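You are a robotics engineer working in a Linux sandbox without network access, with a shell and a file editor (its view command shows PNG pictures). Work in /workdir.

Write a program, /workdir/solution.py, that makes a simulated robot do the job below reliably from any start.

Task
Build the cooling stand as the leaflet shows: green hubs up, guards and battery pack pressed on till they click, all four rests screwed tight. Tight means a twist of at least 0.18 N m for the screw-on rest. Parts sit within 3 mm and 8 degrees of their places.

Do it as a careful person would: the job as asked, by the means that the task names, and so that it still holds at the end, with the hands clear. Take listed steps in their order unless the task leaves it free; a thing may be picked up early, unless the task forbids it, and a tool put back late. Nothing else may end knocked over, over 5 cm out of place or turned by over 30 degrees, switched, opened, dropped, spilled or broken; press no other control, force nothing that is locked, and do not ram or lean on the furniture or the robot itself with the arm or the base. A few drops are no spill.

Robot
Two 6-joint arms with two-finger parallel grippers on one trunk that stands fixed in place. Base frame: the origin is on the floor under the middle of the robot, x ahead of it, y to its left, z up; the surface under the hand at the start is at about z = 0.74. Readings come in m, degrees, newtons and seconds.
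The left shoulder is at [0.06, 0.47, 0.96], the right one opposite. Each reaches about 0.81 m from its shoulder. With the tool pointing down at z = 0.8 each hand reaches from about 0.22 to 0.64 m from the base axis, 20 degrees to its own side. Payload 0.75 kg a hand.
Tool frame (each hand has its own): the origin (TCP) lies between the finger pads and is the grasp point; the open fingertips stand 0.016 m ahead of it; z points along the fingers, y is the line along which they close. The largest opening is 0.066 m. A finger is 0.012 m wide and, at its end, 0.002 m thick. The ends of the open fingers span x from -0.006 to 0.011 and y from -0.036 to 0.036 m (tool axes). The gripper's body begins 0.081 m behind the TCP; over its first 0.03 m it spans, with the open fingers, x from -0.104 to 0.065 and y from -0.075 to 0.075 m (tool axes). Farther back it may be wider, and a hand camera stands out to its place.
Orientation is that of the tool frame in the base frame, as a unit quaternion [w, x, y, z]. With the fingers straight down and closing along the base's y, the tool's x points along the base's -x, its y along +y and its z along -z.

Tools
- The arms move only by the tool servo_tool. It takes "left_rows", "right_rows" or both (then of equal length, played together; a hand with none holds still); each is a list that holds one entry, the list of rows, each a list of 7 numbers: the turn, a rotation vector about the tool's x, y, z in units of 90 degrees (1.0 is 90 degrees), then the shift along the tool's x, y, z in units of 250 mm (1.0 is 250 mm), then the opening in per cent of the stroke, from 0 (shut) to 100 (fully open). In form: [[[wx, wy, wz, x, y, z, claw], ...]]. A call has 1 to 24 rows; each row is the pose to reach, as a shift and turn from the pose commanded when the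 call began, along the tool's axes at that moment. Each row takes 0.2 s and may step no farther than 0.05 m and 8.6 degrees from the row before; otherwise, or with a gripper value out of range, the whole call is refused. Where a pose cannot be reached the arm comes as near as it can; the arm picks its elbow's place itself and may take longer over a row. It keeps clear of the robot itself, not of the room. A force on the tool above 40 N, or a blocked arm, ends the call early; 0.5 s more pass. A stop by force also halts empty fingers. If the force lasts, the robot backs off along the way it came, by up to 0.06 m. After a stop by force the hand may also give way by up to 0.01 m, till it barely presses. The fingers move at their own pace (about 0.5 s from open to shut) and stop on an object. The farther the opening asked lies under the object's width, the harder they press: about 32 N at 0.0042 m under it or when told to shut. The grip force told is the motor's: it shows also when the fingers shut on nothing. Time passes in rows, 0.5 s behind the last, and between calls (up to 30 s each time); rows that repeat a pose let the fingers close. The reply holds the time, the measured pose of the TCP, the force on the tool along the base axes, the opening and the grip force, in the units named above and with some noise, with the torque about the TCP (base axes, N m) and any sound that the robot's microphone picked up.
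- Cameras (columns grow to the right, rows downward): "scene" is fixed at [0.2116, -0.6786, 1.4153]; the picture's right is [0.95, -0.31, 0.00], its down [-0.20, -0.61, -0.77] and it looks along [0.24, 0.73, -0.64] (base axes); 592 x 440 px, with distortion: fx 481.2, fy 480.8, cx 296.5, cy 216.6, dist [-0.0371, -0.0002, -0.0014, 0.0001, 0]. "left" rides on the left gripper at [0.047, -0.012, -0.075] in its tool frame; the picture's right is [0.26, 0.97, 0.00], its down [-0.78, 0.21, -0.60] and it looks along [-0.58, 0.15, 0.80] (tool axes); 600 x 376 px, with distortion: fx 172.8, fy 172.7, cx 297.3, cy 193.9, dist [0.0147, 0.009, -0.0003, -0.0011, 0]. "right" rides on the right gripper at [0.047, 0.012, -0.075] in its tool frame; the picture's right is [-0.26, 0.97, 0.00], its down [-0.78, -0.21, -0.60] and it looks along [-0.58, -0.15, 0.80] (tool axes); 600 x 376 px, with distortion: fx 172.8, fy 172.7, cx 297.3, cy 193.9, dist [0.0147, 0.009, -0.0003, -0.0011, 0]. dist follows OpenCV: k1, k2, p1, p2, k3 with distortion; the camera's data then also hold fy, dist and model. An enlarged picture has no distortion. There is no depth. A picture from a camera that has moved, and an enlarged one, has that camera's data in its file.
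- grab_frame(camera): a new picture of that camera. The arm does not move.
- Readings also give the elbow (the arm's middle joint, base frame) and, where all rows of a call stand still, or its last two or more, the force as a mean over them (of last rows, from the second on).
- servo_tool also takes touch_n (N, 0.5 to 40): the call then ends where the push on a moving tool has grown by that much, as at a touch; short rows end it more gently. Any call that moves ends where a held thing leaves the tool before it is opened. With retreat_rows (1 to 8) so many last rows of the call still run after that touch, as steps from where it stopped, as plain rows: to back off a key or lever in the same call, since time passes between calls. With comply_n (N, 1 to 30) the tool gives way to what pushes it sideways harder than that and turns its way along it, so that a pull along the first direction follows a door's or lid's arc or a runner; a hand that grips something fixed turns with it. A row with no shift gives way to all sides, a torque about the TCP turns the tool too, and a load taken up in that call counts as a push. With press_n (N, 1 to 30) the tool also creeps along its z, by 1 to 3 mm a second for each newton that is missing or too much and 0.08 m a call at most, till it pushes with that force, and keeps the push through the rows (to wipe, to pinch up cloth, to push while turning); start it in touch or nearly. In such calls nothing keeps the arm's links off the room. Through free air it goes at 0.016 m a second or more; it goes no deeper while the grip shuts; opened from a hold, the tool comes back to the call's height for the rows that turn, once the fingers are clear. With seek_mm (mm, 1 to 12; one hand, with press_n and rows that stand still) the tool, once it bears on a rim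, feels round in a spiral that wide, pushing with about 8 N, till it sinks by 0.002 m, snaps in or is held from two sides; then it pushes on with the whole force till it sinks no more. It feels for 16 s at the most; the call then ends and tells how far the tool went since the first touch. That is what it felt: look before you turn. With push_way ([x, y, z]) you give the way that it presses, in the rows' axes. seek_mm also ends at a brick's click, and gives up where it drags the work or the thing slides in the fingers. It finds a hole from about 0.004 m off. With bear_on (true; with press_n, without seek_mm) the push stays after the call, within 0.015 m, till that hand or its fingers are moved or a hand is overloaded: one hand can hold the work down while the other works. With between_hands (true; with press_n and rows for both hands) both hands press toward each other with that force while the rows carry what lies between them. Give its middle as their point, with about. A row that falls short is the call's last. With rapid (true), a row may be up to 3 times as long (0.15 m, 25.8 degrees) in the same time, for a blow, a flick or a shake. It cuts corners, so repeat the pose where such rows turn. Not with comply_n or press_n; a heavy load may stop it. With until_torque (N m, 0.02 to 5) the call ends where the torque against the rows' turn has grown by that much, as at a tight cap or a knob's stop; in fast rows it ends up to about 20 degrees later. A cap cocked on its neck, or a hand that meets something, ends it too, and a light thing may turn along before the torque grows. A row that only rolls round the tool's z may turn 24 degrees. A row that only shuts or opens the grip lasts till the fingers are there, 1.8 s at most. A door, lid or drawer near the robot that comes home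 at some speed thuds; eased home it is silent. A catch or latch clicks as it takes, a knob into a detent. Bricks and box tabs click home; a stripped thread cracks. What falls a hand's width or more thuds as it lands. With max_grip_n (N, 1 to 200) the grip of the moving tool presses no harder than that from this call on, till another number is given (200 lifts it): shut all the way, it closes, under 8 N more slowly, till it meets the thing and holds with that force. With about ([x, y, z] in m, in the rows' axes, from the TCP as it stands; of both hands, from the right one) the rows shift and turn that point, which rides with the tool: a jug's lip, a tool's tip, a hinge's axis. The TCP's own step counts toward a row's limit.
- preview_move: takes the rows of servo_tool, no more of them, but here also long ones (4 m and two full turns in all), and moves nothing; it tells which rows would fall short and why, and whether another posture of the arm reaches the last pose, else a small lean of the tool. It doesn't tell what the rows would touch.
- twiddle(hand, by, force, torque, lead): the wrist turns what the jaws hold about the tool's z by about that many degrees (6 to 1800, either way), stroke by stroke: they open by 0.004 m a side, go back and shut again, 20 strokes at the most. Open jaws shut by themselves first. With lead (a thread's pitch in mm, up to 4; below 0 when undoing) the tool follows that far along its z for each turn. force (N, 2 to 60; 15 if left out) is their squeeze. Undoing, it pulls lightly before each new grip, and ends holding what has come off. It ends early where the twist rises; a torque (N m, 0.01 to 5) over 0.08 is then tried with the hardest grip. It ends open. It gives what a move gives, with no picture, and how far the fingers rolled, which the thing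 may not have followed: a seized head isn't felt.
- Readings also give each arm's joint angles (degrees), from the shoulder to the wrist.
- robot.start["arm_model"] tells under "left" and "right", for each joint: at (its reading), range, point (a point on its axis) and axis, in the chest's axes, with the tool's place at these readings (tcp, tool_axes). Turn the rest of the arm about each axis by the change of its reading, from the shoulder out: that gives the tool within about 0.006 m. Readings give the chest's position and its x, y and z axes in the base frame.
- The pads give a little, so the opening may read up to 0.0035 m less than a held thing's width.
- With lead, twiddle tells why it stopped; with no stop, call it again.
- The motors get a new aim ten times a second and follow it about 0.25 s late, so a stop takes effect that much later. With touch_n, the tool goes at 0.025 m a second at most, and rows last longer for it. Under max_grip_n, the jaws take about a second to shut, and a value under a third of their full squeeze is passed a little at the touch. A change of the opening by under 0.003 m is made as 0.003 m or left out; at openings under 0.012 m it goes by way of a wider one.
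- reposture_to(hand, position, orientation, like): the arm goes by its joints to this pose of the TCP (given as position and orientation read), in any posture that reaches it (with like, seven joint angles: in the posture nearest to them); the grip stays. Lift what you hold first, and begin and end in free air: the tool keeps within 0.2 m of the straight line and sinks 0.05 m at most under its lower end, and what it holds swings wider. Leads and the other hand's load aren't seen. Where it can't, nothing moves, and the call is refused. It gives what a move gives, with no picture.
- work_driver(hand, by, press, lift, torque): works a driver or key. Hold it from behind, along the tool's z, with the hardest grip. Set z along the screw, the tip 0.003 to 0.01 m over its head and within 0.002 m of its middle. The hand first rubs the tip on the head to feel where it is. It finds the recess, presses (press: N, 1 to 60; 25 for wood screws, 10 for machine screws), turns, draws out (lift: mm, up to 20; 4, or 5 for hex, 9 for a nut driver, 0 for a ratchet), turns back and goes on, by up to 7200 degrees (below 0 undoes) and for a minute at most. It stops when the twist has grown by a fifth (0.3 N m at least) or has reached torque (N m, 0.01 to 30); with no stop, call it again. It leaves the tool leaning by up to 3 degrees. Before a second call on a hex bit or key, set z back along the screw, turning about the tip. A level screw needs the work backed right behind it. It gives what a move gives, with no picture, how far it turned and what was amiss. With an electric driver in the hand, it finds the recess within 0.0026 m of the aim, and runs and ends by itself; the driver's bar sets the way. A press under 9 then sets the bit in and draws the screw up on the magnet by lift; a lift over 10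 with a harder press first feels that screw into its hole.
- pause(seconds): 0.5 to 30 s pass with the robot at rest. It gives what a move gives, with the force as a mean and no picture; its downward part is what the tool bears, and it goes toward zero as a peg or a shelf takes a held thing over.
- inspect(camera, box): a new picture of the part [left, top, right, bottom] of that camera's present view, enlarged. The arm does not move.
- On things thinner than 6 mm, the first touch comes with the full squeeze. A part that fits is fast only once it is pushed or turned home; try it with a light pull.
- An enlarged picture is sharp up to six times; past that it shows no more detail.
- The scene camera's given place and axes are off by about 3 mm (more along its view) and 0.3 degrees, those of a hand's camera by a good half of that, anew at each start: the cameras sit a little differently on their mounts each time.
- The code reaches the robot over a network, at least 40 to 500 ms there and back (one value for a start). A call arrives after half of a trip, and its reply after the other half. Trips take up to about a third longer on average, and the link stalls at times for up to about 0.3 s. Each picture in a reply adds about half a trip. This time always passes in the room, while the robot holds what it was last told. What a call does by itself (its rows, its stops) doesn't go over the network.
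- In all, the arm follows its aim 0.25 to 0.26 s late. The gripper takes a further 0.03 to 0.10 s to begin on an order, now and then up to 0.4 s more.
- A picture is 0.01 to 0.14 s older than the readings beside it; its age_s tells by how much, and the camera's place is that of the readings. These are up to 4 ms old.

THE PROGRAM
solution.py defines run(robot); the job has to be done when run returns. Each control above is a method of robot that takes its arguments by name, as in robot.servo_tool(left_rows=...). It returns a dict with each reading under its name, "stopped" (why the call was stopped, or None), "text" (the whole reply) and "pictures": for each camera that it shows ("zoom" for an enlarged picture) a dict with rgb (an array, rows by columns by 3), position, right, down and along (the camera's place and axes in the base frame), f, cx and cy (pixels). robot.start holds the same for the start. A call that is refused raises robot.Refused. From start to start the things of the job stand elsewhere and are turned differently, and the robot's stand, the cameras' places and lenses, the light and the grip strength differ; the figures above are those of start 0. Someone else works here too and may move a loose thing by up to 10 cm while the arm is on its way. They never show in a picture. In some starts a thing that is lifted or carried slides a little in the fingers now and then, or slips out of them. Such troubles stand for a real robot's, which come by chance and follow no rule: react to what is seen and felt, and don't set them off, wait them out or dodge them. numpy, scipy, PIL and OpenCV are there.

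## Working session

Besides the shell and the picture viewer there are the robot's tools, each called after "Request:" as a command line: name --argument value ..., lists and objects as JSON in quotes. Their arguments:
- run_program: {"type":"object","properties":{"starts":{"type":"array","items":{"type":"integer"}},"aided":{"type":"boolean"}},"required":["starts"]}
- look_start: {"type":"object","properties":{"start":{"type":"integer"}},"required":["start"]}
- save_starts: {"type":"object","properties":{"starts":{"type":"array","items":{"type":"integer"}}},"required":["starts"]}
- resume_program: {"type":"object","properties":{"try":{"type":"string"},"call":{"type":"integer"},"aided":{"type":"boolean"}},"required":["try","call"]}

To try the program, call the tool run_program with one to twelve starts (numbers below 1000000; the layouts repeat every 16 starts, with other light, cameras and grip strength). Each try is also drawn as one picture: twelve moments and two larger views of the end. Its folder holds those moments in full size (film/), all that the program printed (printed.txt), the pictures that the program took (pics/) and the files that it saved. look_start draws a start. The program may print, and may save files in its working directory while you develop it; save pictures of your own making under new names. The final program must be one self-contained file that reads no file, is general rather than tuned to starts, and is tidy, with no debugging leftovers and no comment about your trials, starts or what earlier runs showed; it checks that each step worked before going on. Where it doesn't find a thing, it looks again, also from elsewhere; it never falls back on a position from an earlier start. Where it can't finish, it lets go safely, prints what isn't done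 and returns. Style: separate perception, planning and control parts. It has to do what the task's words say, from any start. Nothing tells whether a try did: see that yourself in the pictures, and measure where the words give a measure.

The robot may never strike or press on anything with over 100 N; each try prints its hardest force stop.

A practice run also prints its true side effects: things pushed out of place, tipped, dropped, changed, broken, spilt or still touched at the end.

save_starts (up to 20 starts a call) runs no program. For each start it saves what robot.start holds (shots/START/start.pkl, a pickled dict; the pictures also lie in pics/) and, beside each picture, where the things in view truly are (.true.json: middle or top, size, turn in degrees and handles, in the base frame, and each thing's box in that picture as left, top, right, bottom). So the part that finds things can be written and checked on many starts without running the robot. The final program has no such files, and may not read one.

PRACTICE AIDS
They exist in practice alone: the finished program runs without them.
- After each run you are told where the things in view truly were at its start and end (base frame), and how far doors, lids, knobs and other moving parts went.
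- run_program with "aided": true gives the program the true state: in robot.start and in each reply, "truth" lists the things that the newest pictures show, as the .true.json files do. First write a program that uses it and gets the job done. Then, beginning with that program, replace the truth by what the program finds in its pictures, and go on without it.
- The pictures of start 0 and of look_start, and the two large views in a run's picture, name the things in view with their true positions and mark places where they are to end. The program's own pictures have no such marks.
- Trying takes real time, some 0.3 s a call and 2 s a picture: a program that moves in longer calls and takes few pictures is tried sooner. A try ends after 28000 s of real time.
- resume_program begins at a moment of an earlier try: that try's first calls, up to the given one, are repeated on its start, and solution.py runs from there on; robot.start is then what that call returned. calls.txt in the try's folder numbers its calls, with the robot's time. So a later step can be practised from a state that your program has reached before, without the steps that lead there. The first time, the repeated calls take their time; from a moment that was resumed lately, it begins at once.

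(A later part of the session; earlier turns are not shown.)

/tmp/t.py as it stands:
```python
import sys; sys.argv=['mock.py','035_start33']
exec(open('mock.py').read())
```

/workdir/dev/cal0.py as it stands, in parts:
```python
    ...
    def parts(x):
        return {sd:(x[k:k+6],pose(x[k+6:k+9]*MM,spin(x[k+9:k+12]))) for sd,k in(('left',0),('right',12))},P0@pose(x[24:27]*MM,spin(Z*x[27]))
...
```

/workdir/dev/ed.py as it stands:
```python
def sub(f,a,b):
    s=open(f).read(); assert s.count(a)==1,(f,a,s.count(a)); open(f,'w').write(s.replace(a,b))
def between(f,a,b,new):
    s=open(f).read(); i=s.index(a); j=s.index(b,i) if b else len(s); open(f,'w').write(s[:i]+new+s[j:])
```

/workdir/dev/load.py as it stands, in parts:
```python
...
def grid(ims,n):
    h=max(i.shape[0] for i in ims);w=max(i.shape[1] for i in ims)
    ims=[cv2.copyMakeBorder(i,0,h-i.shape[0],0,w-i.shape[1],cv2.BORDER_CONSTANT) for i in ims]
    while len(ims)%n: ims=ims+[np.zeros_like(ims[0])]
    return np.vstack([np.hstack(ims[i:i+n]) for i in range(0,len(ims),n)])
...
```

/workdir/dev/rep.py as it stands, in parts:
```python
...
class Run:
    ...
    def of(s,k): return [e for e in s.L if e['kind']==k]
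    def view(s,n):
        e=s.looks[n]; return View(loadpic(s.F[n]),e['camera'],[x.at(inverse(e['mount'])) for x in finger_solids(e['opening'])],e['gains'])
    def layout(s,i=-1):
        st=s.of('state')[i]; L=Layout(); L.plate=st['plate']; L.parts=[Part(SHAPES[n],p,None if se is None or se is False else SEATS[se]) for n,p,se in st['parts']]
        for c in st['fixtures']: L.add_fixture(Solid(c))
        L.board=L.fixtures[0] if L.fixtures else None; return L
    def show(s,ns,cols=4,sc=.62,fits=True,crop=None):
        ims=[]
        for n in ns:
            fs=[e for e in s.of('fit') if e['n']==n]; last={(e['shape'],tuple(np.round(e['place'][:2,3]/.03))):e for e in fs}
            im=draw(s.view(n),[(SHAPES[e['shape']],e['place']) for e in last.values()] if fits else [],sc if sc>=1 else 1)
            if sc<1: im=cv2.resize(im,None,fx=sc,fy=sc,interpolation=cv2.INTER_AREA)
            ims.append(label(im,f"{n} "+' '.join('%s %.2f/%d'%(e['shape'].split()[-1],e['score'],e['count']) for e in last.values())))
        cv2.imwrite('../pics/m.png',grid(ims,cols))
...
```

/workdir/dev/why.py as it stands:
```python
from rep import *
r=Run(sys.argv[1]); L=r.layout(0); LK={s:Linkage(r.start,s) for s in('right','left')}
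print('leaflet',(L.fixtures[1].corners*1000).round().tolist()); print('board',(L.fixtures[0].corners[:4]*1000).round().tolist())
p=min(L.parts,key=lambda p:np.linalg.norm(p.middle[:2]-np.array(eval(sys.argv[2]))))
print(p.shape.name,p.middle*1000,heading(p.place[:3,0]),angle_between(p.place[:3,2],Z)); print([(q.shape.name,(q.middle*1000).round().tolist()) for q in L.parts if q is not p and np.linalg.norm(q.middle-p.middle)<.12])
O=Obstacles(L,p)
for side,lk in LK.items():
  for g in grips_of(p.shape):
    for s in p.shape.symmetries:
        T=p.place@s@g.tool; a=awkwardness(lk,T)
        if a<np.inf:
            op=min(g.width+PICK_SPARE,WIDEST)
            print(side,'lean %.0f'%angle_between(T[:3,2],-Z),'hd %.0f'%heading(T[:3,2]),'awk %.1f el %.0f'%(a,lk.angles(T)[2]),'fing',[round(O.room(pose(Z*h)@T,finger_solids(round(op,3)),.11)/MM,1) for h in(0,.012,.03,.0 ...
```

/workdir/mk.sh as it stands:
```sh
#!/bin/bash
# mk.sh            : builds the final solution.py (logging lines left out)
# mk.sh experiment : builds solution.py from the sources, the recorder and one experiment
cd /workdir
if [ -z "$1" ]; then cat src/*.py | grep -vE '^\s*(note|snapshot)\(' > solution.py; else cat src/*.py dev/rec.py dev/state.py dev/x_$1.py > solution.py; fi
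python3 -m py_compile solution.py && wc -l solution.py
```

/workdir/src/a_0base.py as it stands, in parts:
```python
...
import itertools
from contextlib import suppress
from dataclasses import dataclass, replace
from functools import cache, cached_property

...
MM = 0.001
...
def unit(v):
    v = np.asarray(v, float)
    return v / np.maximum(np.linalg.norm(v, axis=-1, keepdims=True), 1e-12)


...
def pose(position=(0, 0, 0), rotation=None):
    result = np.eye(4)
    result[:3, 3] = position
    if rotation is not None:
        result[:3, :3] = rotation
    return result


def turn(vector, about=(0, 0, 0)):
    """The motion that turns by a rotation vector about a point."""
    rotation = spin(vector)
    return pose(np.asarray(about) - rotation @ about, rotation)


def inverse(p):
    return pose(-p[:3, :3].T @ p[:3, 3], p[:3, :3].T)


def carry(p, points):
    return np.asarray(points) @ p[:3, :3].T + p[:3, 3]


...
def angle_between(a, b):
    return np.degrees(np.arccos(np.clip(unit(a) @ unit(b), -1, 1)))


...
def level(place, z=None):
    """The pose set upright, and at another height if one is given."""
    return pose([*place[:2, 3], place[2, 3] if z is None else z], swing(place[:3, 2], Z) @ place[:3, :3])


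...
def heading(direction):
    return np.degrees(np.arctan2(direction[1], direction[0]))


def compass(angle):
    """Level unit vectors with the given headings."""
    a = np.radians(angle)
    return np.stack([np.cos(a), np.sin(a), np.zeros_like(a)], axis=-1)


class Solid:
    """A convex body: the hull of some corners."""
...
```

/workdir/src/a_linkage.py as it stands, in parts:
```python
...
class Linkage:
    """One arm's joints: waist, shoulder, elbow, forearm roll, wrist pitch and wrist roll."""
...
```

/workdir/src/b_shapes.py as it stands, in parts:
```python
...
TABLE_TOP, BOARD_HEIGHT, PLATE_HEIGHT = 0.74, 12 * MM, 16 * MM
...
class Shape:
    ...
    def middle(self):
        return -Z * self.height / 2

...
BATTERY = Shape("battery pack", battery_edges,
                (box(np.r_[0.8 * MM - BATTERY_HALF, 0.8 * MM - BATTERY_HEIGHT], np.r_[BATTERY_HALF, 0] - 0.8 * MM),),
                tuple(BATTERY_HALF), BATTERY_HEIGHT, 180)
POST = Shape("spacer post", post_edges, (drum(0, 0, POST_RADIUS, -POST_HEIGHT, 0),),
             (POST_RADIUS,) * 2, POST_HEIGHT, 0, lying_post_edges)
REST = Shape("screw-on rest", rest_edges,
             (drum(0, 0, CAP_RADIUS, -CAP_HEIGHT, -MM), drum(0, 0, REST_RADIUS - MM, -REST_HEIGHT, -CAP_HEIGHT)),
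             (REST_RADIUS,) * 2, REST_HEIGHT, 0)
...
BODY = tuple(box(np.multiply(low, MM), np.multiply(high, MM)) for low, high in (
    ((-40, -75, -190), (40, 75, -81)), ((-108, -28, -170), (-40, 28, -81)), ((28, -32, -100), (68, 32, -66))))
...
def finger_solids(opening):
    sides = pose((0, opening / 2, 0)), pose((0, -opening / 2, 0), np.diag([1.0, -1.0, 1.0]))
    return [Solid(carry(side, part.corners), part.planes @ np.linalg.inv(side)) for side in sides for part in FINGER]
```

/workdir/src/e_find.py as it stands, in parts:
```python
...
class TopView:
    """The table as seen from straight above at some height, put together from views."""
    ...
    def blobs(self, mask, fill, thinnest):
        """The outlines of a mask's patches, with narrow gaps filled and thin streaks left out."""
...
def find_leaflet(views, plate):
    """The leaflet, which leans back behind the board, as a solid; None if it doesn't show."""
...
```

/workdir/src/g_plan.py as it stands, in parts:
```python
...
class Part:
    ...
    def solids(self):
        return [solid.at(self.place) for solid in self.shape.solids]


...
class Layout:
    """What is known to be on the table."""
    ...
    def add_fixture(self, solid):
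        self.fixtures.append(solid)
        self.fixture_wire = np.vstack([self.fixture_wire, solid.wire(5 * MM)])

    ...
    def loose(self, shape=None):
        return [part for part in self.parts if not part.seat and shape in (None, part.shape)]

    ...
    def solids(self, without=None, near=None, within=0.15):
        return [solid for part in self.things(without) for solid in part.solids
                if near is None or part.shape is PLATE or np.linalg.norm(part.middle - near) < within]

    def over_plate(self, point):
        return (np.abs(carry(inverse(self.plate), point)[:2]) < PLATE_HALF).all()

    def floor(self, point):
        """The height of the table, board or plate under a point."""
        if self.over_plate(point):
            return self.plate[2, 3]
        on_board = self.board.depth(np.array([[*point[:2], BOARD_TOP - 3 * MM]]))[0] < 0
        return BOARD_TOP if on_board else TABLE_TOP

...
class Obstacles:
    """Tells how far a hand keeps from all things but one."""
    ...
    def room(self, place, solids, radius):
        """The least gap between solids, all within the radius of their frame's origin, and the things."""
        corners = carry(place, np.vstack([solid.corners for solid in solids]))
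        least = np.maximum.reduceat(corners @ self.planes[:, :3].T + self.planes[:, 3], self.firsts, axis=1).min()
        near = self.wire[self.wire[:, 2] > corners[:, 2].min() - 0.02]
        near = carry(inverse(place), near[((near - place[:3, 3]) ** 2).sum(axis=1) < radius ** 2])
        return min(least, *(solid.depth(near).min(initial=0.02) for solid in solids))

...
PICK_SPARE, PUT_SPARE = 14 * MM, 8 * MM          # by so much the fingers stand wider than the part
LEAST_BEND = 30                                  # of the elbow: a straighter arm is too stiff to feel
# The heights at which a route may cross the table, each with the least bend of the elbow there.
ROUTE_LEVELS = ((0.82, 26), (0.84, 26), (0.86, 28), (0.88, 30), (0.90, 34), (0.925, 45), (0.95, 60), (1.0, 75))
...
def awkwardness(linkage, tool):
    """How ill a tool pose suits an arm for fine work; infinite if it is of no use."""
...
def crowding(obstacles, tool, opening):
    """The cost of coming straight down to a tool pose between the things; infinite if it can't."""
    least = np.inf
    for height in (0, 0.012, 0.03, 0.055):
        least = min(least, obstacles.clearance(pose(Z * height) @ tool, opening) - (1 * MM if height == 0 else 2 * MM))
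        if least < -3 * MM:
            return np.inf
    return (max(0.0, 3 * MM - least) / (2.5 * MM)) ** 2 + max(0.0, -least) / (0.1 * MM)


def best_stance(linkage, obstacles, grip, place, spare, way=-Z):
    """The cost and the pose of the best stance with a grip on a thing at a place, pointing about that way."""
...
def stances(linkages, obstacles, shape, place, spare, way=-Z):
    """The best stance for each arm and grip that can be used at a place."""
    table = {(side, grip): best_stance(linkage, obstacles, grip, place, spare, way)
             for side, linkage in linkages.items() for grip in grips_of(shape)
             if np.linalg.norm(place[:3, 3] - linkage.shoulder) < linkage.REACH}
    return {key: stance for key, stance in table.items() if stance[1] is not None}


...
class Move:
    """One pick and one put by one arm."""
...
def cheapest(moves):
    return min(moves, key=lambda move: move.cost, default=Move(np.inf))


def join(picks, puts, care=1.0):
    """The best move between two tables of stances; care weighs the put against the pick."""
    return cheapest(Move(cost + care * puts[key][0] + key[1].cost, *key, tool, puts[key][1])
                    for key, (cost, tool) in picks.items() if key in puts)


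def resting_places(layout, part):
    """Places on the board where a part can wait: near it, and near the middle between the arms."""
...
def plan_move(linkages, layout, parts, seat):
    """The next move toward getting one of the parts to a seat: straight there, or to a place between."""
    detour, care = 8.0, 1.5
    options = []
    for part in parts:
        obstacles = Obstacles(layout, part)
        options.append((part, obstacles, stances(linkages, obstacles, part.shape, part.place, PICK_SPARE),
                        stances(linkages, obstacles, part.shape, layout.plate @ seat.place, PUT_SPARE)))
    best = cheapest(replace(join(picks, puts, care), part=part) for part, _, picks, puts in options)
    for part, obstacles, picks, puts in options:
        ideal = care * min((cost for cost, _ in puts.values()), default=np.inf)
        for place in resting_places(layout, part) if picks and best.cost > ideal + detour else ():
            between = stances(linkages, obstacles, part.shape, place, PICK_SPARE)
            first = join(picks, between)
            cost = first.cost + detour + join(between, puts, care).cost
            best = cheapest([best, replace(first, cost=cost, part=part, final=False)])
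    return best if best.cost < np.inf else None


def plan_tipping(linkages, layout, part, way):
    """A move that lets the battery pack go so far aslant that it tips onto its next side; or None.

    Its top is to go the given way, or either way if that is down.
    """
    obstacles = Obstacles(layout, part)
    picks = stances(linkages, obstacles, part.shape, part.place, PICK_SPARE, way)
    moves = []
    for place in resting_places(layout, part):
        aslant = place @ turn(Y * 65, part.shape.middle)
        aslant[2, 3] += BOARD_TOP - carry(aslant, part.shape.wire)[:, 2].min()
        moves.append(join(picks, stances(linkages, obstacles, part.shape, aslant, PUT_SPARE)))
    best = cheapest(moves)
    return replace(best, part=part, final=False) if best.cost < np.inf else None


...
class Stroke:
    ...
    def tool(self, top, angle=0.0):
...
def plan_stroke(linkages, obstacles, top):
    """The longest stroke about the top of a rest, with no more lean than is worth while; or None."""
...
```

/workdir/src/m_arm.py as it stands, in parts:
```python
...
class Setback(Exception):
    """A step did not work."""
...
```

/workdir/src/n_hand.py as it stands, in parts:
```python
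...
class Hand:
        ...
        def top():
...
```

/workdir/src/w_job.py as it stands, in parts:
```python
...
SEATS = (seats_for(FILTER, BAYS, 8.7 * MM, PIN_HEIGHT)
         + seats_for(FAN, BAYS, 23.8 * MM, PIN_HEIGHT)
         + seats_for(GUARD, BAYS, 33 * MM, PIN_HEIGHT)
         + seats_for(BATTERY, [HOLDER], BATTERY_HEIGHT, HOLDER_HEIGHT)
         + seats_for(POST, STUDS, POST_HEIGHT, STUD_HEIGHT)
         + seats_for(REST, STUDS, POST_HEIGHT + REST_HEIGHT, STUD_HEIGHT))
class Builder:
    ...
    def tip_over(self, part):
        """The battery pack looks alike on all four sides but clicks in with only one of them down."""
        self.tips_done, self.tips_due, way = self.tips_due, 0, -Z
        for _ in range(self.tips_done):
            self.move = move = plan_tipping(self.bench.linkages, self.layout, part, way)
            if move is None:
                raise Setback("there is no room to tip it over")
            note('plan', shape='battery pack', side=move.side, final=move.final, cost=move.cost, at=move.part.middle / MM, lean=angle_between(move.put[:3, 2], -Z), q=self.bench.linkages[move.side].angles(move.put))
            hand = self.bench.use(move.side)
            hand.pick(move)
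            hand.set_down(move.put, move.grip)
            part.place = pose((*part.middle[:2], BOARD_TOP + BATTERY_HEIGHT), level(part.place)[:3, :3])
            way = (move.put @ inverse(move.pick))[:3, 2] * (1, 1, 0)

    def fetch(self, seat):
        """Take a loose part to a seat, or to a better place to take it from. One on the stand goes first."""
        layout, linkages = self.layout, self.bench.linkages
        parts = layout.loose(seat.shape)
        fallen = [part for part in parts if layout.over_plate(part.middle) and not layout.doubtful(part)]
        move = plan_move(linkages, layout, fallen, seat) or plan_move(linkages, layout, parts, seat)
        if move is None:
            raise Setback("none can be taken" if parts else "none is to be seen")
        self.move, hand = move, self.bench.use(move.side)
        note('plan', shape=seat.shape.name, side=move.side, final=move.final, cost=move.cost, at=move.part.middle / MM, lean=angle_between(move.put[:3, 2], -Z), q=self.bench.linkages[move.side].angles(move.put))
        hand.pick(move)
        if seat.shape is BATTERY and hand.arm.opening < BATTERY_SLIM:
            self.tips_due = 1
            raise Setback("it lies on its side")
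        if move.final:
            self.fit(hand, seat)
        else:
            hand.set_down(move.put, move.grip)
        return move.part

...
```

```bash
cd /workdir/dev; cat > leaf.py <<'EOF'
from rep import *
import collections
def survey_views(r): return [r.view(n) for n,e in r.looks.items() if e['points'] is None and 30<n<r.of('state')[0]['n']][:9]
if __name__=='__main__':
    D=collections.defaultdict(list)
    for d in sorted(glob.glob('../runs/03[456]_*')):
        r=Run(os.path.basename(d))
        if r.of('state'):
            L=r.layout(0); D[int(d.split('start')[1])%16].append((L.fixtures[1].corners[[0,4],:2]/MM).round().astype(int).ravel().tolist())
    for k in sorted(D): print(k,*D[k])
    ims=[]
    for run in ('036_start50','035_start34','035_start35'):
        r=Run(run); top=TopView(survey_views(r),TABLE_TOP,3*MM)
        rgb=np.exp(np.dstack([top.blue,0*top.red,top.red])+top.light[...,None])-12
        a=np.clip(rgb*1.3,0,255).astype(np.uint8); m=np.dstack([((top.blue-top.red<.08)&top.seen).astype(np.uint8)*255]*3)
        ims+=[cv2.resize(x[80:,60:400],None,fx=1.8,fy=1.8) for x in(a,m)]
    cv2.imwrite('../pics/m.png',grid(ims,2))
EOF
python3 leaf.py
```

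```text
0 [696, 317, 696, -116] [693, 317, 696, -113] [693, 320, 690, -107]
1 [696, 254, 657, -167] [696, 248, 663, -176] [696, 251, 657, -167]
2 [699, 317, 669, -107] [699, 398, 675, -113]
3 [645, 299, 642, -128] [639, 293, 645, -134] [639, 293, 645, -134]
4 [668, 313, 742, -114]
5 [666, 269, 663, -158] [666, 269, 669, -161]
6 [672, 254, 712, -173] [665, 248, 718, -170]
7 [656, 289, 715, -126] [662, 295, 715, -128]
8 [663, 296, 684, -131] [663, 296, 687, -131]
9 [736, 315, 656, -100] [736, 315, 656, -103]
10 [736, 309, 662, -106] [736, 309, 662, -106] [739, 309, 662, -106]
11 [678, 296, 711, -119] [681, 302, 711, -122]
12 [651, 251, 651, -182] [651, 254, 651, -182]
13 [612, 323, 618, -107] [612, 323, 615, -104]
14 [687, 254, 690, -179] [687, 254, 690, -176]
15 [654, 266, 651, -155] [654, 266, 654, -161]
```

View /workdir/pics/m.png

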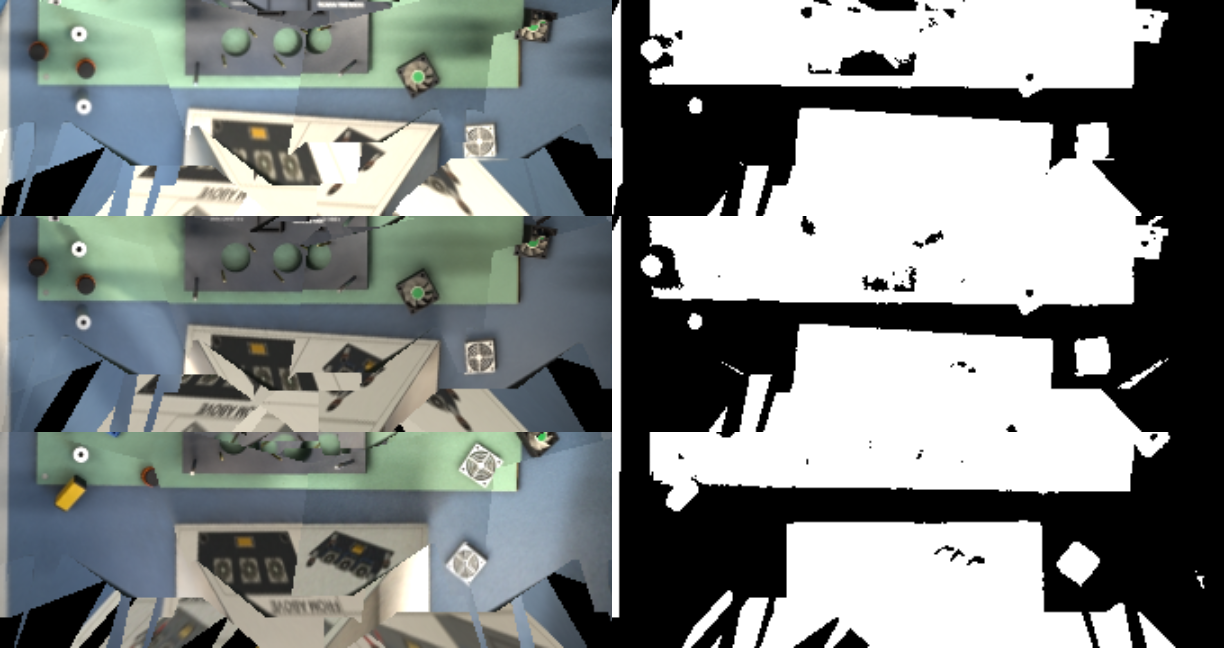

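```bash
cd /workdir && PYTHONPATH=dev python3 - <<'EOF'
from ed import *
between('src/e_find.py','def find_leaflet','def colour_spots','''def find_leaflet(views, plate):
    """The leaflet, which leans back behind the board, as a solid; None if it doesn't show.

    Its foot is the longest straight side of the patch of paper, as far as the paper runs on unbroken.
    """
    top = TopView(views, TABLE_TOP, 3 * MM)
    points = top.points(np.stack(np.indices(top.seen.shape)[::-1], axis=-1))
    behind = carry(inverse(plate), points)
    paper = (top.blue - top.red < 0.08) & (behind[..., 0] > 0.1) & (np.abs(behind[..., 1]) < 0.35)
    patches = top.blobs(paper, 0, 30 * MM)
    if not patches:
        return None
    patch = max(patches, key=cv2.contourArea)
    corners = top.points(cv2.approxPolyDP(patch, 2, True)[:, 0])
    sides = np.roll(corners, -1, axis=0) - corners
    front = (-sides @ plate[:3, 1]).argmax()
    start, along = corners[front], unit(sides[front])
    back = np.cross(Z, along)
    inside = points[cv2.drawContours(np.zeros(paper.shape, np.uint8), [patch], 0, 1, cv2.FILLED) > 0] - start
    marks = np.sort(inside[np.abs(inside @ back - 9 * MM) < 6 * MM] @ along)
    foot = max(np.split(marks, np.flatnonzero(np.diff(marks) > 9 * MM) + 1), key=len)
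    return Solid([start + along * end + back * depth + Z * height for end in (foot[0] - 5 * MM, foot[-1] + 5 * MM)
                  for depth, height in ((-4 * MM, 0), (0.11, 0.28), (0.2, 0.28), (0.2, 0))])


''')
EOF
cd dev; cat > /tmp/l.py <<'EOF'
from leaf import *
D=collections.defaultdict(list)
for d in sorted(glob.glob('../runs/03[456]_*')):
    r=Run(os.path.basename(d))
    if r.of('state'):
        L=r.layout(0); f=find_leaflet(survey_views(r),L.plate)
        D[int(d.split('start')[1])%16].append((f.corners[[0,4],:2]/MM).round().astype(int).ravel().tolist())
for k in sorted(D): print(k,*D[k])
EOF
PYTHONPATH=. python3 /tmp/l.py
```

```text
Traceback (most recent call last):
  File "/tmp/l.py", line 1, in <module>
    from leaf import *
  File "/workdir/dev/leaf.py", line 1, in <module>
    from rep import *
  File "/workdir/dev/rep.py", line 1, in <module>
    from load import *
  File "/workdir/dev/load.py", line 3, in <module>
    for _f in sorted(glob.glob(SRC+'/[a-y]_*.py')): exec(compile(open(_f).read(),_f,'exec'))
                                                    ~~~~^^^^^^^^^^^^^^^^^^^^^^^^^^^^^^^^^^^^
  File "/workdir/dev/../src/a_0base.py", line 12, in <module>
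    import cv2
ModuleNotFoundError: No module named 'cv2'
```

```bash
cd /workdir/dev; cp /tmp/l.py leaf2.py; python3 leaf2.py
```

```text
0 [687, 317, 687, -116] [684, 317, 687, -113] [684, 320, 687, -113]
1 [691, 256, 651, -174] [688, 250, 650, -175] [686, 252, 652, -175]
2 [691, 318, 665, -115] [691, 318, 665, -112]
3 [639, 299, 636, -134] [639, 299, 636, -134] [636, 299, 636, -134]
4 [661, 317, 743, -131]
5 [657, 269, 660, -164] [657, 269, 660, -161]
6 [661, 252, 706, -175] [660, 252, 710, -172]
7 [651, 294, 710, -127] [652, 294, 710, -130]
8 [653, 295, 679, -132] [653, 295, 682, -132]
9 [730, 317, 649, -104] [732, 317, 648, -106]
10 [732, 311, 655, -110] [731, 311, 655, -110] [732, 311, 655, -110]
11 [674, 301, 706, -120] [670, 301, 706, -124]
12 [642, 251, 645, -182] [642, 254, 645, -182]
13 [609, 329, 609, -107] [609, 329, 606, -104]
14 [678, 254, 681, -179] [678, 254, 684, -176]
15 [645, 266, 648, -161] [645, 266, 648, -161]
```

```bash
cd /workdir && sed -i 's/for depth, height in ((-4 \* MM, 0), (0.11, 0.28)/for depth, height in ((0, 0), (0.113, 0.28)/' src/e_find.py && cd dev && cat > leaf3.py <<'EOF'
from leaf import *
import multiprocessing as mp
def one(d):
    r=Run(os.path.basename(d)); L0=r.layout(0); f=find_leaflet(survey_views(r),L0.plate); LK={s:Linkage(r.start,s) for s in('right','left')}; out=[]
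    for leaf in (L0.fixtures[1],f):
        L=Layout(); L.plate=L0.plate; L.board=L0.board; L.add_fixture(L0.board); L.add_fixture(leaf)
        L.parts=list(L0.parts); far=[min([c for c,_ in stances(LK,Obstacles(L,p),p.shape,p.place,PICK_SPARE).values()],default=99) for p in L.parts if p.middle[0]>.6]
        L.parts=[Part(s.shape,L.plate@s.place,s) for s in SEATS]; st=[]
        for i in (14,15):
            L.parts=[Part(s.shape,L.plate@s.place,s) for s in SEATS[:i+1]]; p=L.parts[-1]; s=plan_stroke(LK,Obstacles(L,p),p.place[:3,3]); st.append(s and '%s%d/%d'%(s.side[0],s.length,angle_between(s.grip.tool[:3,2],-Z)))
            st.append('%.1f'%min([c for c,_ in stances(LK,Obstacles(L,p),REST,p.place,PUT_SPARE).values()],default=99))
        out.append((st,np.round(far,1).tolist()))
    return int(d.split('start')[1])%16,out
ds={int(d.split('start')[1])%16:d for d in sorted(glob.glob('../runs/03[56]_*')) if not d.endswith('035_start36')}
with mp.Pool(2) as P:
    for k,o in sorted(P.map(one,ds.values())): print(k,*o[0][0],o[0][1],'->',*o[1][0],o[1][1])
EOF
time python3 leaf3.py
```

```text
0 r105/34 1.3 l195/4 0.1 [2.4, 0.3, 0.1] -> r105/34 1.3 l195/4 0.1 [2.4, 0.3, 0.1]
1 r105/29 1.0 l150/9 0.1 [0.3, 0.7, 1.1] -> r105/29 1.0 l150/9 0.1 [0.3, 0.7, 1.1]
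2 r105/29 1.0 l150/9 0.2 [0.3, 0.8, 99.0] -> r105/29 1.0 l150/9 0.2 [0.3, 0.8, 2.4]
3 r150/19 0.3 l300/0 0.0 [2.2] -> r150/19 0.3 l300/0 0.0 [2.2]
4 l50/39 2.9 l300/0 0.0 [2.7, 0.4] -> l50/39 2.9 l300/0 0.0 [2.7, 0.4]
5 r110/34 1.1 l175/4 0.1 [2.3, 1.0, 0.7, 0.6] -> r110/34 1.1 l175/4 0.1 [2.3, 1.0, 0.7, 0.6]
6 r115/34 1.0 l300/0 0.1 [1.7, 0.1, 1.0, 0.2] -> r115/34 1.0 l300/0 0.1 [1.7, 0.1, 1.0, 0.2]
7 r80/39 2.2 l300/0 0.0 [2.7, 2.2] -> r80/39 2.2 l300/0 0.0 [2.7, 2.2]
8 r115/34 1.0 l190/4 0.1 [1.8, 2.7, 2.5, 1.8] -> r115/34 1.0 l190/4 0.1 [1.8, 2.7, 2.5, 1.8]
9 r110/34 1.1 l155/9 0.1 [0.6, 16.8, 1.7] -> r110/34 1.1 l155/9 0.1 [0.6, 16.8, 1.7]
10 r105/34 1.1 l165/4 0.1 [0.4, 0.9, 1.3] -> r105/34 1.1 l165/4 0.1 [0.4, 0.9, 1.3]
11 r105/34 1.1 l155/4 0.1 [0.7] -> r105/34 1.1 l155/4 0.1 [0.7]
12 r140/19 0.3 l300/0 0.0 [0.3, 0.2] -> r140/19 0.3 l300/0 0.0 [0.3, 0.2]
13 r115/34 1.0 l300/0 0.0 [] -> r115/34 1.0 l300/0 0.0 []
14 r105/34 1.1 l155/9 0.1 [5.3, 0.1, 1.1, 0.2] -> r105/34 1.1 l155/9 0.1 [5.3, 0.1, 1.1, 0.2]
15 r115/34 1.0 l175/4 0.1 [27.9, 1.2] -> r115/34 1.0 l175/4 0.1 [27.9, 1.2]
real	0m24.282s
user	0m46.587s
sys	0m0.680s
```

```bash
cd /workdir/dev; python3 why.py 036_start47 '(.682,-.223)' | cut -c1-200 | head -16;  python3 why.py 035_start41 '(.652,-.221)' | cut -c1-200 | head -4; python3 - <<'EOF'
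from rep import *
for d in sorted(glob.glob('../runs/03[456]_*')):
    r=Run(os.path.basename(d)); print(*['%s %s %s%.0f %s;'%(d[8:],e['shape'][-5:],'' if e['final'] else '~',e['cost'],e['at'].round().astype(int).tolist()) for e in r.of('plan') if e['cost']>(16 if e['final'] else 22)],end='')
EOF
```

```text
leaflet [[654.0, 266.0, 740.0], [768.0, 266.0, 1020.0], [858.0, 266.0, 1020.0], [858.0, 266.0, 740.0], [654.0, -161.0, 740.0], [768.0, -161.0, 1020.0], [858.0, -161.0, 1020.0], [858.0, -161.0, 740.0]]
board [[325.0, -348.0, 752.0], [325.0, 451.0, 752.0], [625.0, 451.0, 752.0], [625.0, -348.0, 752.0]]
dust filter [ 676.46 -221.07  744.35] 16.577255618154297 0.0
[('spacer post', [576.0, -260.0, 771.0])]
right lean 40 hd 17 awk 2.7 el 70 fing [np.float64(2.0), np.float64(14.0), np.float64(20.0), np.float64(20.0)] body [np.float64(-13.1), np.float64(-3.9), np.float64(3.7), np.float64(12.8)]
right lean 35 hd 17 awk 2.3 el 65 fing [np.float64(2.0), np.float64(14.0), np.float64(20.0), np.float64(20.0)] body [np.float64(-7.7), np.float64(2.1), np.float64(8.0), np.float64(20.0)]
right lean 25 hd 17 awk 1.8 el 46 fing [np.float64(2.0), np.float64(14.0), np.float64(18.4), np.float64(20.0)] body [np.float64(3.6), np.float64(9.9), np.float64(14.7), np.float64(13.1)]
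right lean 30 hd 17 awk 1.8 el 55 fing [np.float64(2.0), np.float64(14.0), np.float64(19.8), np.float64(20.0)] body [np.float64(-3.7), np.float64(3.7), np.float64(15.7), np.float64(16.7)]
right lean 35 hd 17 awk 2.7 el 63 fing [np.float64(2.0), np.float64(14.0), np.float64(20.0), np.float64(20.0)] body [np.float64(-10.5), np.float64(-2.2), np.float64(10.8), np.float64(20.0)]
right lean 40 hd 17 awk 3.8 el 69 fing [np.float64(2.0), np.float64(14.0), np.float64(20.0), np.float64(20.0)] body [np.float64(-16.7), np.float64(-8.2), np.float64(4.9), np.float64(20.0)]
leaflet [[736.0, 315.0, 740.0], [848.0, 293.0, 1020.0], [936.0, 276.0, 1020.0], [936.0, 276.0, 740.0], [656.0, -103.0, 740.0], [768.0, -125.0, 1020.0], [856.0, -142.0, 1020.0], [856.0, -142.0, 740.0]]
board [[330.0, -351.0, 752.0], [328.0, 451.0, 752.0], [628.0, 452.0, 752.0], [630.0, -351.0, 752.0]]
spacer post [ 649.59 -222.87  751.  ] -99.5202838147316 90.00000000000053
[('screw-on rest', [597.0, -326.0, 761.0]), ('spacer post', [653.0, -264.0, 759.0]), ('spacer post', [565.0, -269.0, 771.0])]
034_start24  post ~24 [644, -316, 751];034_start25  post ~37 [650, -222, 751];034_start31 ilter ~44 [677, -221, 744];035_start41  post ~38 [650, -223, 751];036_start47 ilter ~44 [676, -221, 744];036_start52  rest ~22 [645, -138, 754];
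```

```bash
cd /workdir/dev; python3 - <<'EOF'
from rep import *
for d in sorted(glob.glob('../runs/03[456]_*')):
    r=Run(os.path.basename(d)); L=r.L
    for i,e in enumerate(L):
        if e['kind']=='setback' and ('not where' in e['why'] or 'left the tool' in e['why'] or 'slipped' in e['why']):
            a=[x for x in L[:i] if x['kind']=='state'][-1]; b=[x for x in L[i:] if x['kind']=='state'][0]; p=[x for x in L[:i] if x['kind']=='plan'][-1]
            new=[(n[-5:],(pl[:3,3]/MM).round().astype(int).tolist(),round(angle_between(pl[:3,2],Z))) for n,pl,s in b['parts'] if s is None and all(np.linalg.norm(pl[:3,3]-q[:3,3])>.008 for _,q,_ in a['parts'])]
            print(d[8:],'MOVED' if 'where' in e['why'] else 'drop',p['at'].round().astype(int).tolist(),new,b['n']-a['n'])
EOF
```

```text
034_start19 MOVED [560, -176, 760] [(' rest', [481, -192, 769], 0)] 7
034_start23 drop [542, -256, 771] [(' post', [531, -260, 763], 90)] 16
034_start25 drop [370, 1, 761] [] 89
034_start26 drop [394, 209, 756] [('ilter', [483, 137, 777], 0)] 18
034_start27 MOVED [460, 366, 760] [('fan', [437, 316, 767], 0)] 6
034_start28 MOVED [432, -309, 762] [(' pack', [471, -245, 772], 0)] 10
035_start26 drop [364, 85, 756] [('ilter', [495, 105, 781], 9)] 14
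035_start26 MOVED [371, 49, 756] [('guard', [404, 106, 761], 0)] 13
035_start26 drop [399, 92, 762] [(' pack', [390, 0, 772], 0)] 18
035_start32 MOVED [370, 0, 762] [(' pack', [401, -54, 772], 0)] 9
035_start33 MOVED [391, 30, 760] [('fan', [384, -39, 767], 0)] 10
035_start34 drop [466, -322, 771] [] 14
035_start34 MOVED [463, -321, 771] [(' post', [551, -272, 763], 90)] 11
035_start35 drop [348, -1, 761] [] 76
035_start37 MOVED [378, 145, 756] [('ilter', [400, 81, 761], 0)] 7
035_start38 MOVED [553, -310, 771] [(' post', [597, -236, 790], 0)] 6
035_start39 MOVED [587, 533, 753] [('fan', [643, 556, 755], 0)] 7
035_start42 MOVED [521, -230, 771] [(' post', [601, -232, 790], 0)] 15
036_start43 MOVED [460, 460, 757] [('fan', [480, 547, 755], 0)] 9
036_start47 MOVED [339, -113, 771] [(' post', [409, -132, 790], 0)] 10
036_start52 MOVED [370, 11, 771] [(' post', [419, 89, 790], 0)] 9
```

```bash
cd /workdir && grep -n "things(\|Obstacles(" src/*.py | cut -c1-170; cat dev/cover.py | head -40
```

```text
src/g_plan.py:73:    def things(self, without=None):
src/g_plan.py:77:        return [solid for part in self.things(without) for solid in part.solids
src/g_plan.py:106:        for thing in self.things(part):
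src/g_plan.py:126:                              + [carry(part.place, part.shape.wire) for part in layout.things(without)])
src/g_plan.py:263:    obstacles = Obstacles(layout, part)
src/g_plan.py:273:        obstacles = Obstacles(layout, part)
src/g_plan.py:292:    obstacles = Obstacles(layout, part)
src/n_hand.py:38:        route = plan_route(self.linkage, Obstacles(self.layout, self.part), arm.tool, tool,
src/n_hand.py:122:            if gap(tool, move.pick)[0] > 8 * MM and crowding(Obstacles(self.layout, part), tool, arm.claw) > 10:
src/n_hand.py:220:        _, tool = best_stance(self.linkage, Obstacles(layout, self.part), self.grip, place, PUT_SPARE)
src/n_hand.py:266:        obstacles = Obstacles(self.layout, self.part)
src/s_survey.py:145:        known = [thing for thing in layout.things() if not on_plate
src/w_job.py:66:            stroke = plan_stroke(self.bench.linkages, Obstacles(self.layout, part), part.place[:3, 3])
from rep import *
import time,collections
rng=np.random.default_rng(int(sys.argv[1])); cnt=collections.Counter()
def mincost(LK,L,p): return min((c for c,_ in stances(LK,Obstacles(L,p),p.shape,p.place,PICK_SPARE).values()),default=np.inf)
for run in sys.argv[2:]:
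    r=Run(run); L=r.layout(0); LK={s:Linkage(r.start,s) for s in('right','left')}; out=[]
    for p in L.parts: p.place=L.grounded(p.shape,p.place)
    for seat in SEATS:
        ps=L.loose(seat.shape)
        if not ps: out.append('missing '+seat.shape.name); continue
        cs=[mincost(LK,L,p) for p in ps]; p=ps[int(np.argmin(cs))]
        if min(cs)>6: out.append('BASE %s %s c%.0f'%(seat.shape.name[-5:],(p.middle[:2]*1000).round(),min(cs)))
        old=p.place; k=0
        for _ in range(60):
            p.place=pose(compass(rng.uniform(0,360))*rng.uniform(.05,.09))@turn(Z*rng.uniform(-30,30),carry(old,p.shape.middle))@old
            w=carry(p.place,p.shape.wire)
            if any(L.floor(x)!=L.floor(carry(old,p.shape.middle)) for x in w[::15]) or min(s.depth(w).min() for s in L.solids(p)+L.fixtures[1:])<8*MM or p.middle[0]<.32: continue
            c=mincost(LK,L,p); k+=1; cnt['all']+=1; cnt['hard']+=c>8; cnt['none']+=c==np.inf
            if c==np.inf:
                keep=L.parts; L.parts=[q for q in keep if q.seat or q is p]; c2=mincost(LK,L,p); L.parts=keep
                out.append('%s %s alone%.0f'%(seat.shape.name[-5:],(p.middle[:2]*1000).round(),c2))
            if k==3: break
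        p.place=L.plate@seat.place; p.seat=seat
    print(run,' | '.join(out),flush=True)
print(cnt)
```

```bash
cd /workdir && PYTHONPATH=dev:$PYTHONPATH python3 - <<'EOF'
from ed import *
sub('src/a_0base.py','from contextlib import suppress\n','from contextlib import suppress\nfrom copy import copy\n')
sub('src/g_plan.py','''    def things(self, without=None):
''','''    def less(self, part):
        """The layout as it would be with a part taken away."""
        layout = copy(self)
        layout.parts = [other for other in self.parts if other is not part]
        return layout

    def things(self, without=None):
''')
sub('src/g_plan.py','''    detour, care = 8.0, 1.5
    options = []
''','''    care, options = 1.5, []
''')
sub('src/g_plan.py','best.cost > ideal + detour','best.cost > ideal + DETOUR')
sub('src/g_plan.py','first.cost + detour + join','first.cost + DETOUR + join')
sub('src/g_plan.py','''# The heights at which a route''','''DETOUR = 8.0                                     # the cost of one more move, as against that of a stance
# The heights at which a route''')
sub('src/g_plan.py','''def plan_tipping(''','''def plan_clearing(linkages, layout, parts):
    """A move that takes away a loose part that keeps the hands from these parts; None if it wouldn't pay."""
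    def effort(table, part):
        picks = stances(linkages, Obstacles(table, part), part.shape, part.place, PICK_SPARE)
        return min((cost for cost, _ in picks.values()), default=np.inf)

    best = Move(min(effort(layout, part) for part in parts) - DETOUR)
    for part, other in itertools.product(parts, layout.loose()):
        near = other is not part and np.linalg.norm(other.middle - part.middle) < 0.15
        afterward = effort(layout.less(other), part) if near and best.cost > 0 else np.inf
        if afterward < best.cost:
            obstacles = Obstacles(layout, other)
            picks = stances(linkages, obstacles, other.shape, other.place, PICK_SPARE)
            move = cheapest(join(picks, stances(linkages, obstacles, other.shape, place, PICK_SPARE))
                            for place in resting_places(layout, other)
                            if np.linalg.norm(place[:3, 3] - part.middle) > 0.1)
            best = cheapest([best, replace(move, cost=move.cost + afterward, part=other, final=False)])
    return best if best.part else None


def plan_tipping(''')
sub('src/w_job.py','''        if move is None:
            raise Setback("none can be taken"''','''        if parts and (move is None or move.cost > 2 * DETOUR):
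            move = plan_clearing(linkages, layout, parts) or move
        if move is None:
            raise Setback("none can be taken"''')
sub('src/w_job.py','if seat.shape is BATTERY and hand.arm.opening','if move.part.shape is seat.shape is BATTERY and hand.arm.opening')
EOF
cd dev; cat > mc.py <<'EOF'
"""planner-only walk through each layout, with the picked part displaced at random"""
from leaf import *
import multiprocessing as mp,time
def plan(LK,L,seat):
    ps=L.loose(seat.shape); m=plan_move(LK,L,ps,seat)
    if m is None or m.cost>2*DETOUR: m=plan_clearing(LK,L,ps) or m
    return m
def one(d):
    rng=np.random.default_rng(5); cnt=collections.Counter()
    r=Run(os.path.basename(d)); L0=r.layout(0); LK={s:Linkage(r.start,s) for s in('right','left')}; out=[]
    L=Layout(); L.plate=L0.plate; L.board=L0.board; L.add_fixture(L0.board); L.add_fixture(find_leaflet(survey_views(r),L0.plate)); L.parts=L0.parts
    for seat in SEATS:
        for _ in range(5):
            m=plan(LK,L,seat)
            if m is None: out.append('STUCK '+seat.shape.name); break
            p=m.part; old=p.place; k=0
            if p.shape is not seat.shape or m.cost>20: out.append('[%s for %s c%.0f]'%(p.shape.name[-5:],seat.shape.name[-5:],m.cost))
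            for _ in range(40):
                p.place=pose(compass(rng.uniform(0,360))*rng.uniform(.05,.1))@turn(Z*rng.uniform(-30,30),carry(old,p.shape.middle))@level(old) if abs(old[2,2])>.7 else old
                p.place[2,3]=L.floor(p.middle)+p.shape.height
                w=carry(p.place,p.shape.wire)
                if any(L.floor(x)!=L.floor(p.middle) for x in w[::15]) or L.over_plate(p.middle) or min(s.depth(w).min() for s in L.solids(p)+L.fixtures[1:])<8*MM or p.middle[0]<.3: continue
                ok=bool(stances(LK,Obstacles(L,p),p.shape,p.place,PICK_SPARE)) or bool(plan_clearing(LK,L,[p])); k+=1; cnt['all']+=1; cnt['none']+=not ok
                if not ok: out.append('%s %s'%(p.shape.name[-5:],(p.middle[:2]*1000).round().astype(int).tolist()))
                if k==3: break
            p.place=m.put@inverse(m.grip.tool)
            if m.final: p.seat=seat; break
            if p.shape is POST and p.place[2,2]<0: p.place=p.place@turn(X*180,POST.middle)
    return int(d.split('start')[1])%16,out,cnt
ds={int(d.split('start')[1])%16:d for d in sorted(glob.glob('../runs/03[56]_*')) if not d.endswith('035_start36')}
T=collections.Counter()
with mp.Pool(2) as P:
    for k,o,c in sorted(P.map(one,ds.values())): print(k,*o); T+=c
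print(T)
EOF
time python3 mc.py
```

```text
0  rest [735, -223]  rest [748, -282]
1  post [741, -208]
2 guard [800, 359]
3 guard [754, 414]
4 fan [767, 556] fan [774, 528] [ rest for  rest c22]  rest [704, -101]
5
6
7 fan [689, 345] fan [756, 426]
8 guard [751, 418]  post [642, 40]
9 fan [671, 218] guard [758, 420] [ post for  post c38]
10
11
12
13  pack [624, -125]
14 fan [714, 308] fan [718, 319]
15 [ post for ilter c2] ilter [750, -201]
Counter({'all': 1090, 'none': 18})
real	3m34.797s
user	7m1.611s
sys	0m1.328s
```

```bash
cd /workdir/dev; python3 - <<'EOF'
from leaf import *
for run,at in (('035_start41',(.65,-.223)),('034_start24',(.644,-.316))):
    r=Run(run); LK={s:Linkage(r.start,s) for s in('right','left')}
    i=[k for k,e in enumerate(r.L) if e['kind']=='plan' and e['cost']>22][0]; k=len([e for e in r.L[:i] if e['kind']=='state'])-1
    L=r.layout(k); p=min(L.loose(POST),key=lambda p:np.linalg.norm(p.middle[:2]-at)); O=Obstacles(L,p)
    print(run,p.middle/MM,heading(p.place[:3,2]),[(q.shape.name[-4:],(q.middle/MM).round().tolist()) for q in L.loose()])
    T=stances(LK,O,POST,p.place,PICK_SPARE)
    for (s,g),(c,t) in T.items(): print('  ',s,'grip lean %.0f'%angle_between(g.tool[:3,2],-Z),'c%.1f'%c,'awk %.1f'%awkwardness(LK[s],t),'tilt %.0f'%angle_between(t[:3,2],-Z),'body %.0f fing %.0f'%(O.room(t,BODY,.23)/MM,O.room(t,finger_solids(.036),.11)/MM))
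    print([(e['side'],round(e['cost']),e['q'].round().tolist(),e['lean'].round()) for e in r.L[i:i+400] if e['kind']=='plan'][:2])
    rng=np.random.default_rng(0); old=p.place; cs=[]
    for _ in range(12):
        p.place=pose(rng.normal(size=3)*(.003,.003,0))@turn(Z*rng.normal()*4,carry(old,POST.middle))@old
        m=plan_move(LK,L,[p],SEATS[13]); cs.append(m and round(m.cost))
    print(cs)
EOF
```

```text
035_start41 [ 649.59 -222.87  751.  ] 170.47971618477217 [('rest', [408.0, -304.0, 760.0]), ('rest', [346.0, -280.0, 760.0]), ('rest', [597.0, -326.0, 760.0]), ('post', [650.0, -223.0, 751.0]), ('rest', [503.0, -166.0, 761.0])]
   right grip lean 55 c16.8 awk 2.9 tilt 35 body 20 fing -0
   right grip lean 50 c26.0 awk 4.3 tilt 40 body 15 fing -1
   right grip lean 45 c36.5 awk 5.9 tilt 45 body 7 fing -2
[('right', 38, [74.0, 58.0, 63.0, -49.0, 80.0, -57.0], np.float64(50.0)), ('left', 0, [-35.0, 37.0, 85.0, 1.0, 53.0, -5.0], np.float64(5.0))]
[34, 40, 47, None, 38, 36, 30, 50, 39, 33, 47, 17]
034_start24 [ 644.21 -315.79  751.  ] -3.6024335192005297 [('rest', [418.0, -309.0, 760.0]), ('rest', [406.0, -225.0, 760.0]), ('rest', [350.0, -189.0, 760.0]), ('rest', [654.0, -192.0, 749.0]), ('post', [644.0, -316.0, 751.0])]
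   right grip lean 55 c8.2 awk 2.9 tilt 35 body 20 fing 1
   right grip lean 50 c18.3 awk 4.4 tilt 40 body 12 fing -0
   right grip lean 45 c30.0 awk 6.4 tilt 45 body 7 fing -1
   right grip lean 55 c6.5 awk 2.1 tilt 35 body 9 fing 1
[('right', 24, [75.0, 60.0, 62.0, -53.0, 83.0, 124.0], np.float64(55.0)), ('left', 0, [-35.0, 36.0, 87.0, 1.0, 52.0, -6.0], np.float64(5.0))]
[21, 25, 37, 45, 26, 22, 20, 36, 24, 33, 43, 21]
```

```bash
cd /workdir && PYTHONPATH=dev:$PYTHONPATH python3 - <<'EOF'
from ed import *
sub('src/g_plan.py','''        if least < -3 * MM:
''','''        if least < -4.5 * MM:
''')
sub('src/n_hand.py','''        _, tool = best_stance(self.linkage, Obstacles(layout, self.part), self.grip, place, PUT_SPARE)
        if tool is None:
''','''        cost, tool = best_stance(self.linkage, Obstacles(layout, self.part), self.grip, place, PUT_SPARE)
        if cost > 5 * DETOUR:
''')
EOF
./mk.sh full; cd dev; cp /tmp/t.py t0.py; sed -i 's/035_start33/036_start47/' t0.py; python3 t0.py 2>&1 | tail -1; python3 - <<'EOF'
from rep import *
import collections
pr=collections.defaultdict(list); rows=[]
for d in sorted(glob.glob('../runs/036_*')):
    r=Run(os.path.basename(d)); k=0
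    for e in r.L:
        if e['kind']=='plan': sh=e['shape']; k=0
        if e['kind']=='probe': k+=1
        if e['kind']=='seated': pr[sh].append(k)
        if e['kind']=='strokeplan': seq=[]
        if e['kind']=='tighten': seq.append(e['tw'])
        if e['kind']=='tight':
            fr=[x for t in seq[:-1] if t.max()<14 for x in t]; a=np.sort(np.concatenate(seq)); rows.append((a[-2:].mean()-np.mean(fr or [5]),a[-1],sum(t.max()>=14 for t in seq)))
    print(d[8:],*['%d/%d'%(e['score']*100,e['count']) for e in r.of('fit') if e['fn']=='fit_shape' and e['shape']=='plate' and e['n'] in [n+1 for n,l in r.looks.items() if l['points'] is None and n<30]],{e['r'].get('heard') for e in r.of('call')})
for k,v in pr.items(): print(k,sorted(collections.Counter(v).items()))
print(np.percentile(rows,[0,10,50,90,100],axis=0).T)
EOF
```

```text
2229 solution.py
done 18 calls 663 robot s 1088.2 cpu 24.95746374130249
036_start43 88/444 89/600 {None, 'snap'}
036_start44 84/612 85/599 {None, 'snap'}
036_start45 81/656 81/603 {None, 'snap'}
036_start46 84/471 88/603 {None, 'snap'}
036_start47 86/433 88/600 {None, 'snap'}
036_start48 88/461 89/599 {None, 'snap'}
036_start49 88/456 87/599 {None, 'snap'}
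036_start50 89/457 91/568 {None, 'snap'}
036_start51 82/600 85/593 {None, 'snap'}
036_start52 88/528 92/572 {None, 'snap'}
036_start53 89/414 89/596 {None, 'snap'}
036_start54 88/423 88/599 {None, 'snap'}
dust filter [(1, 36)]
fan [(1, 33), (3, 3)]
finger guard [(1, 33), (2, 1), (3, 1)]
battery pack [(1, 11)]
spacer post [(1, 44)]
screw-on rest [(1, 42), (2, 1), (3, 1)]
[[23.01 25.3  28.09 35.39 37.4 ]
 [28.47 30.39 33.53 36.97 42.92]
 [ 1.    1.    1.    2.    5.  ]]
```

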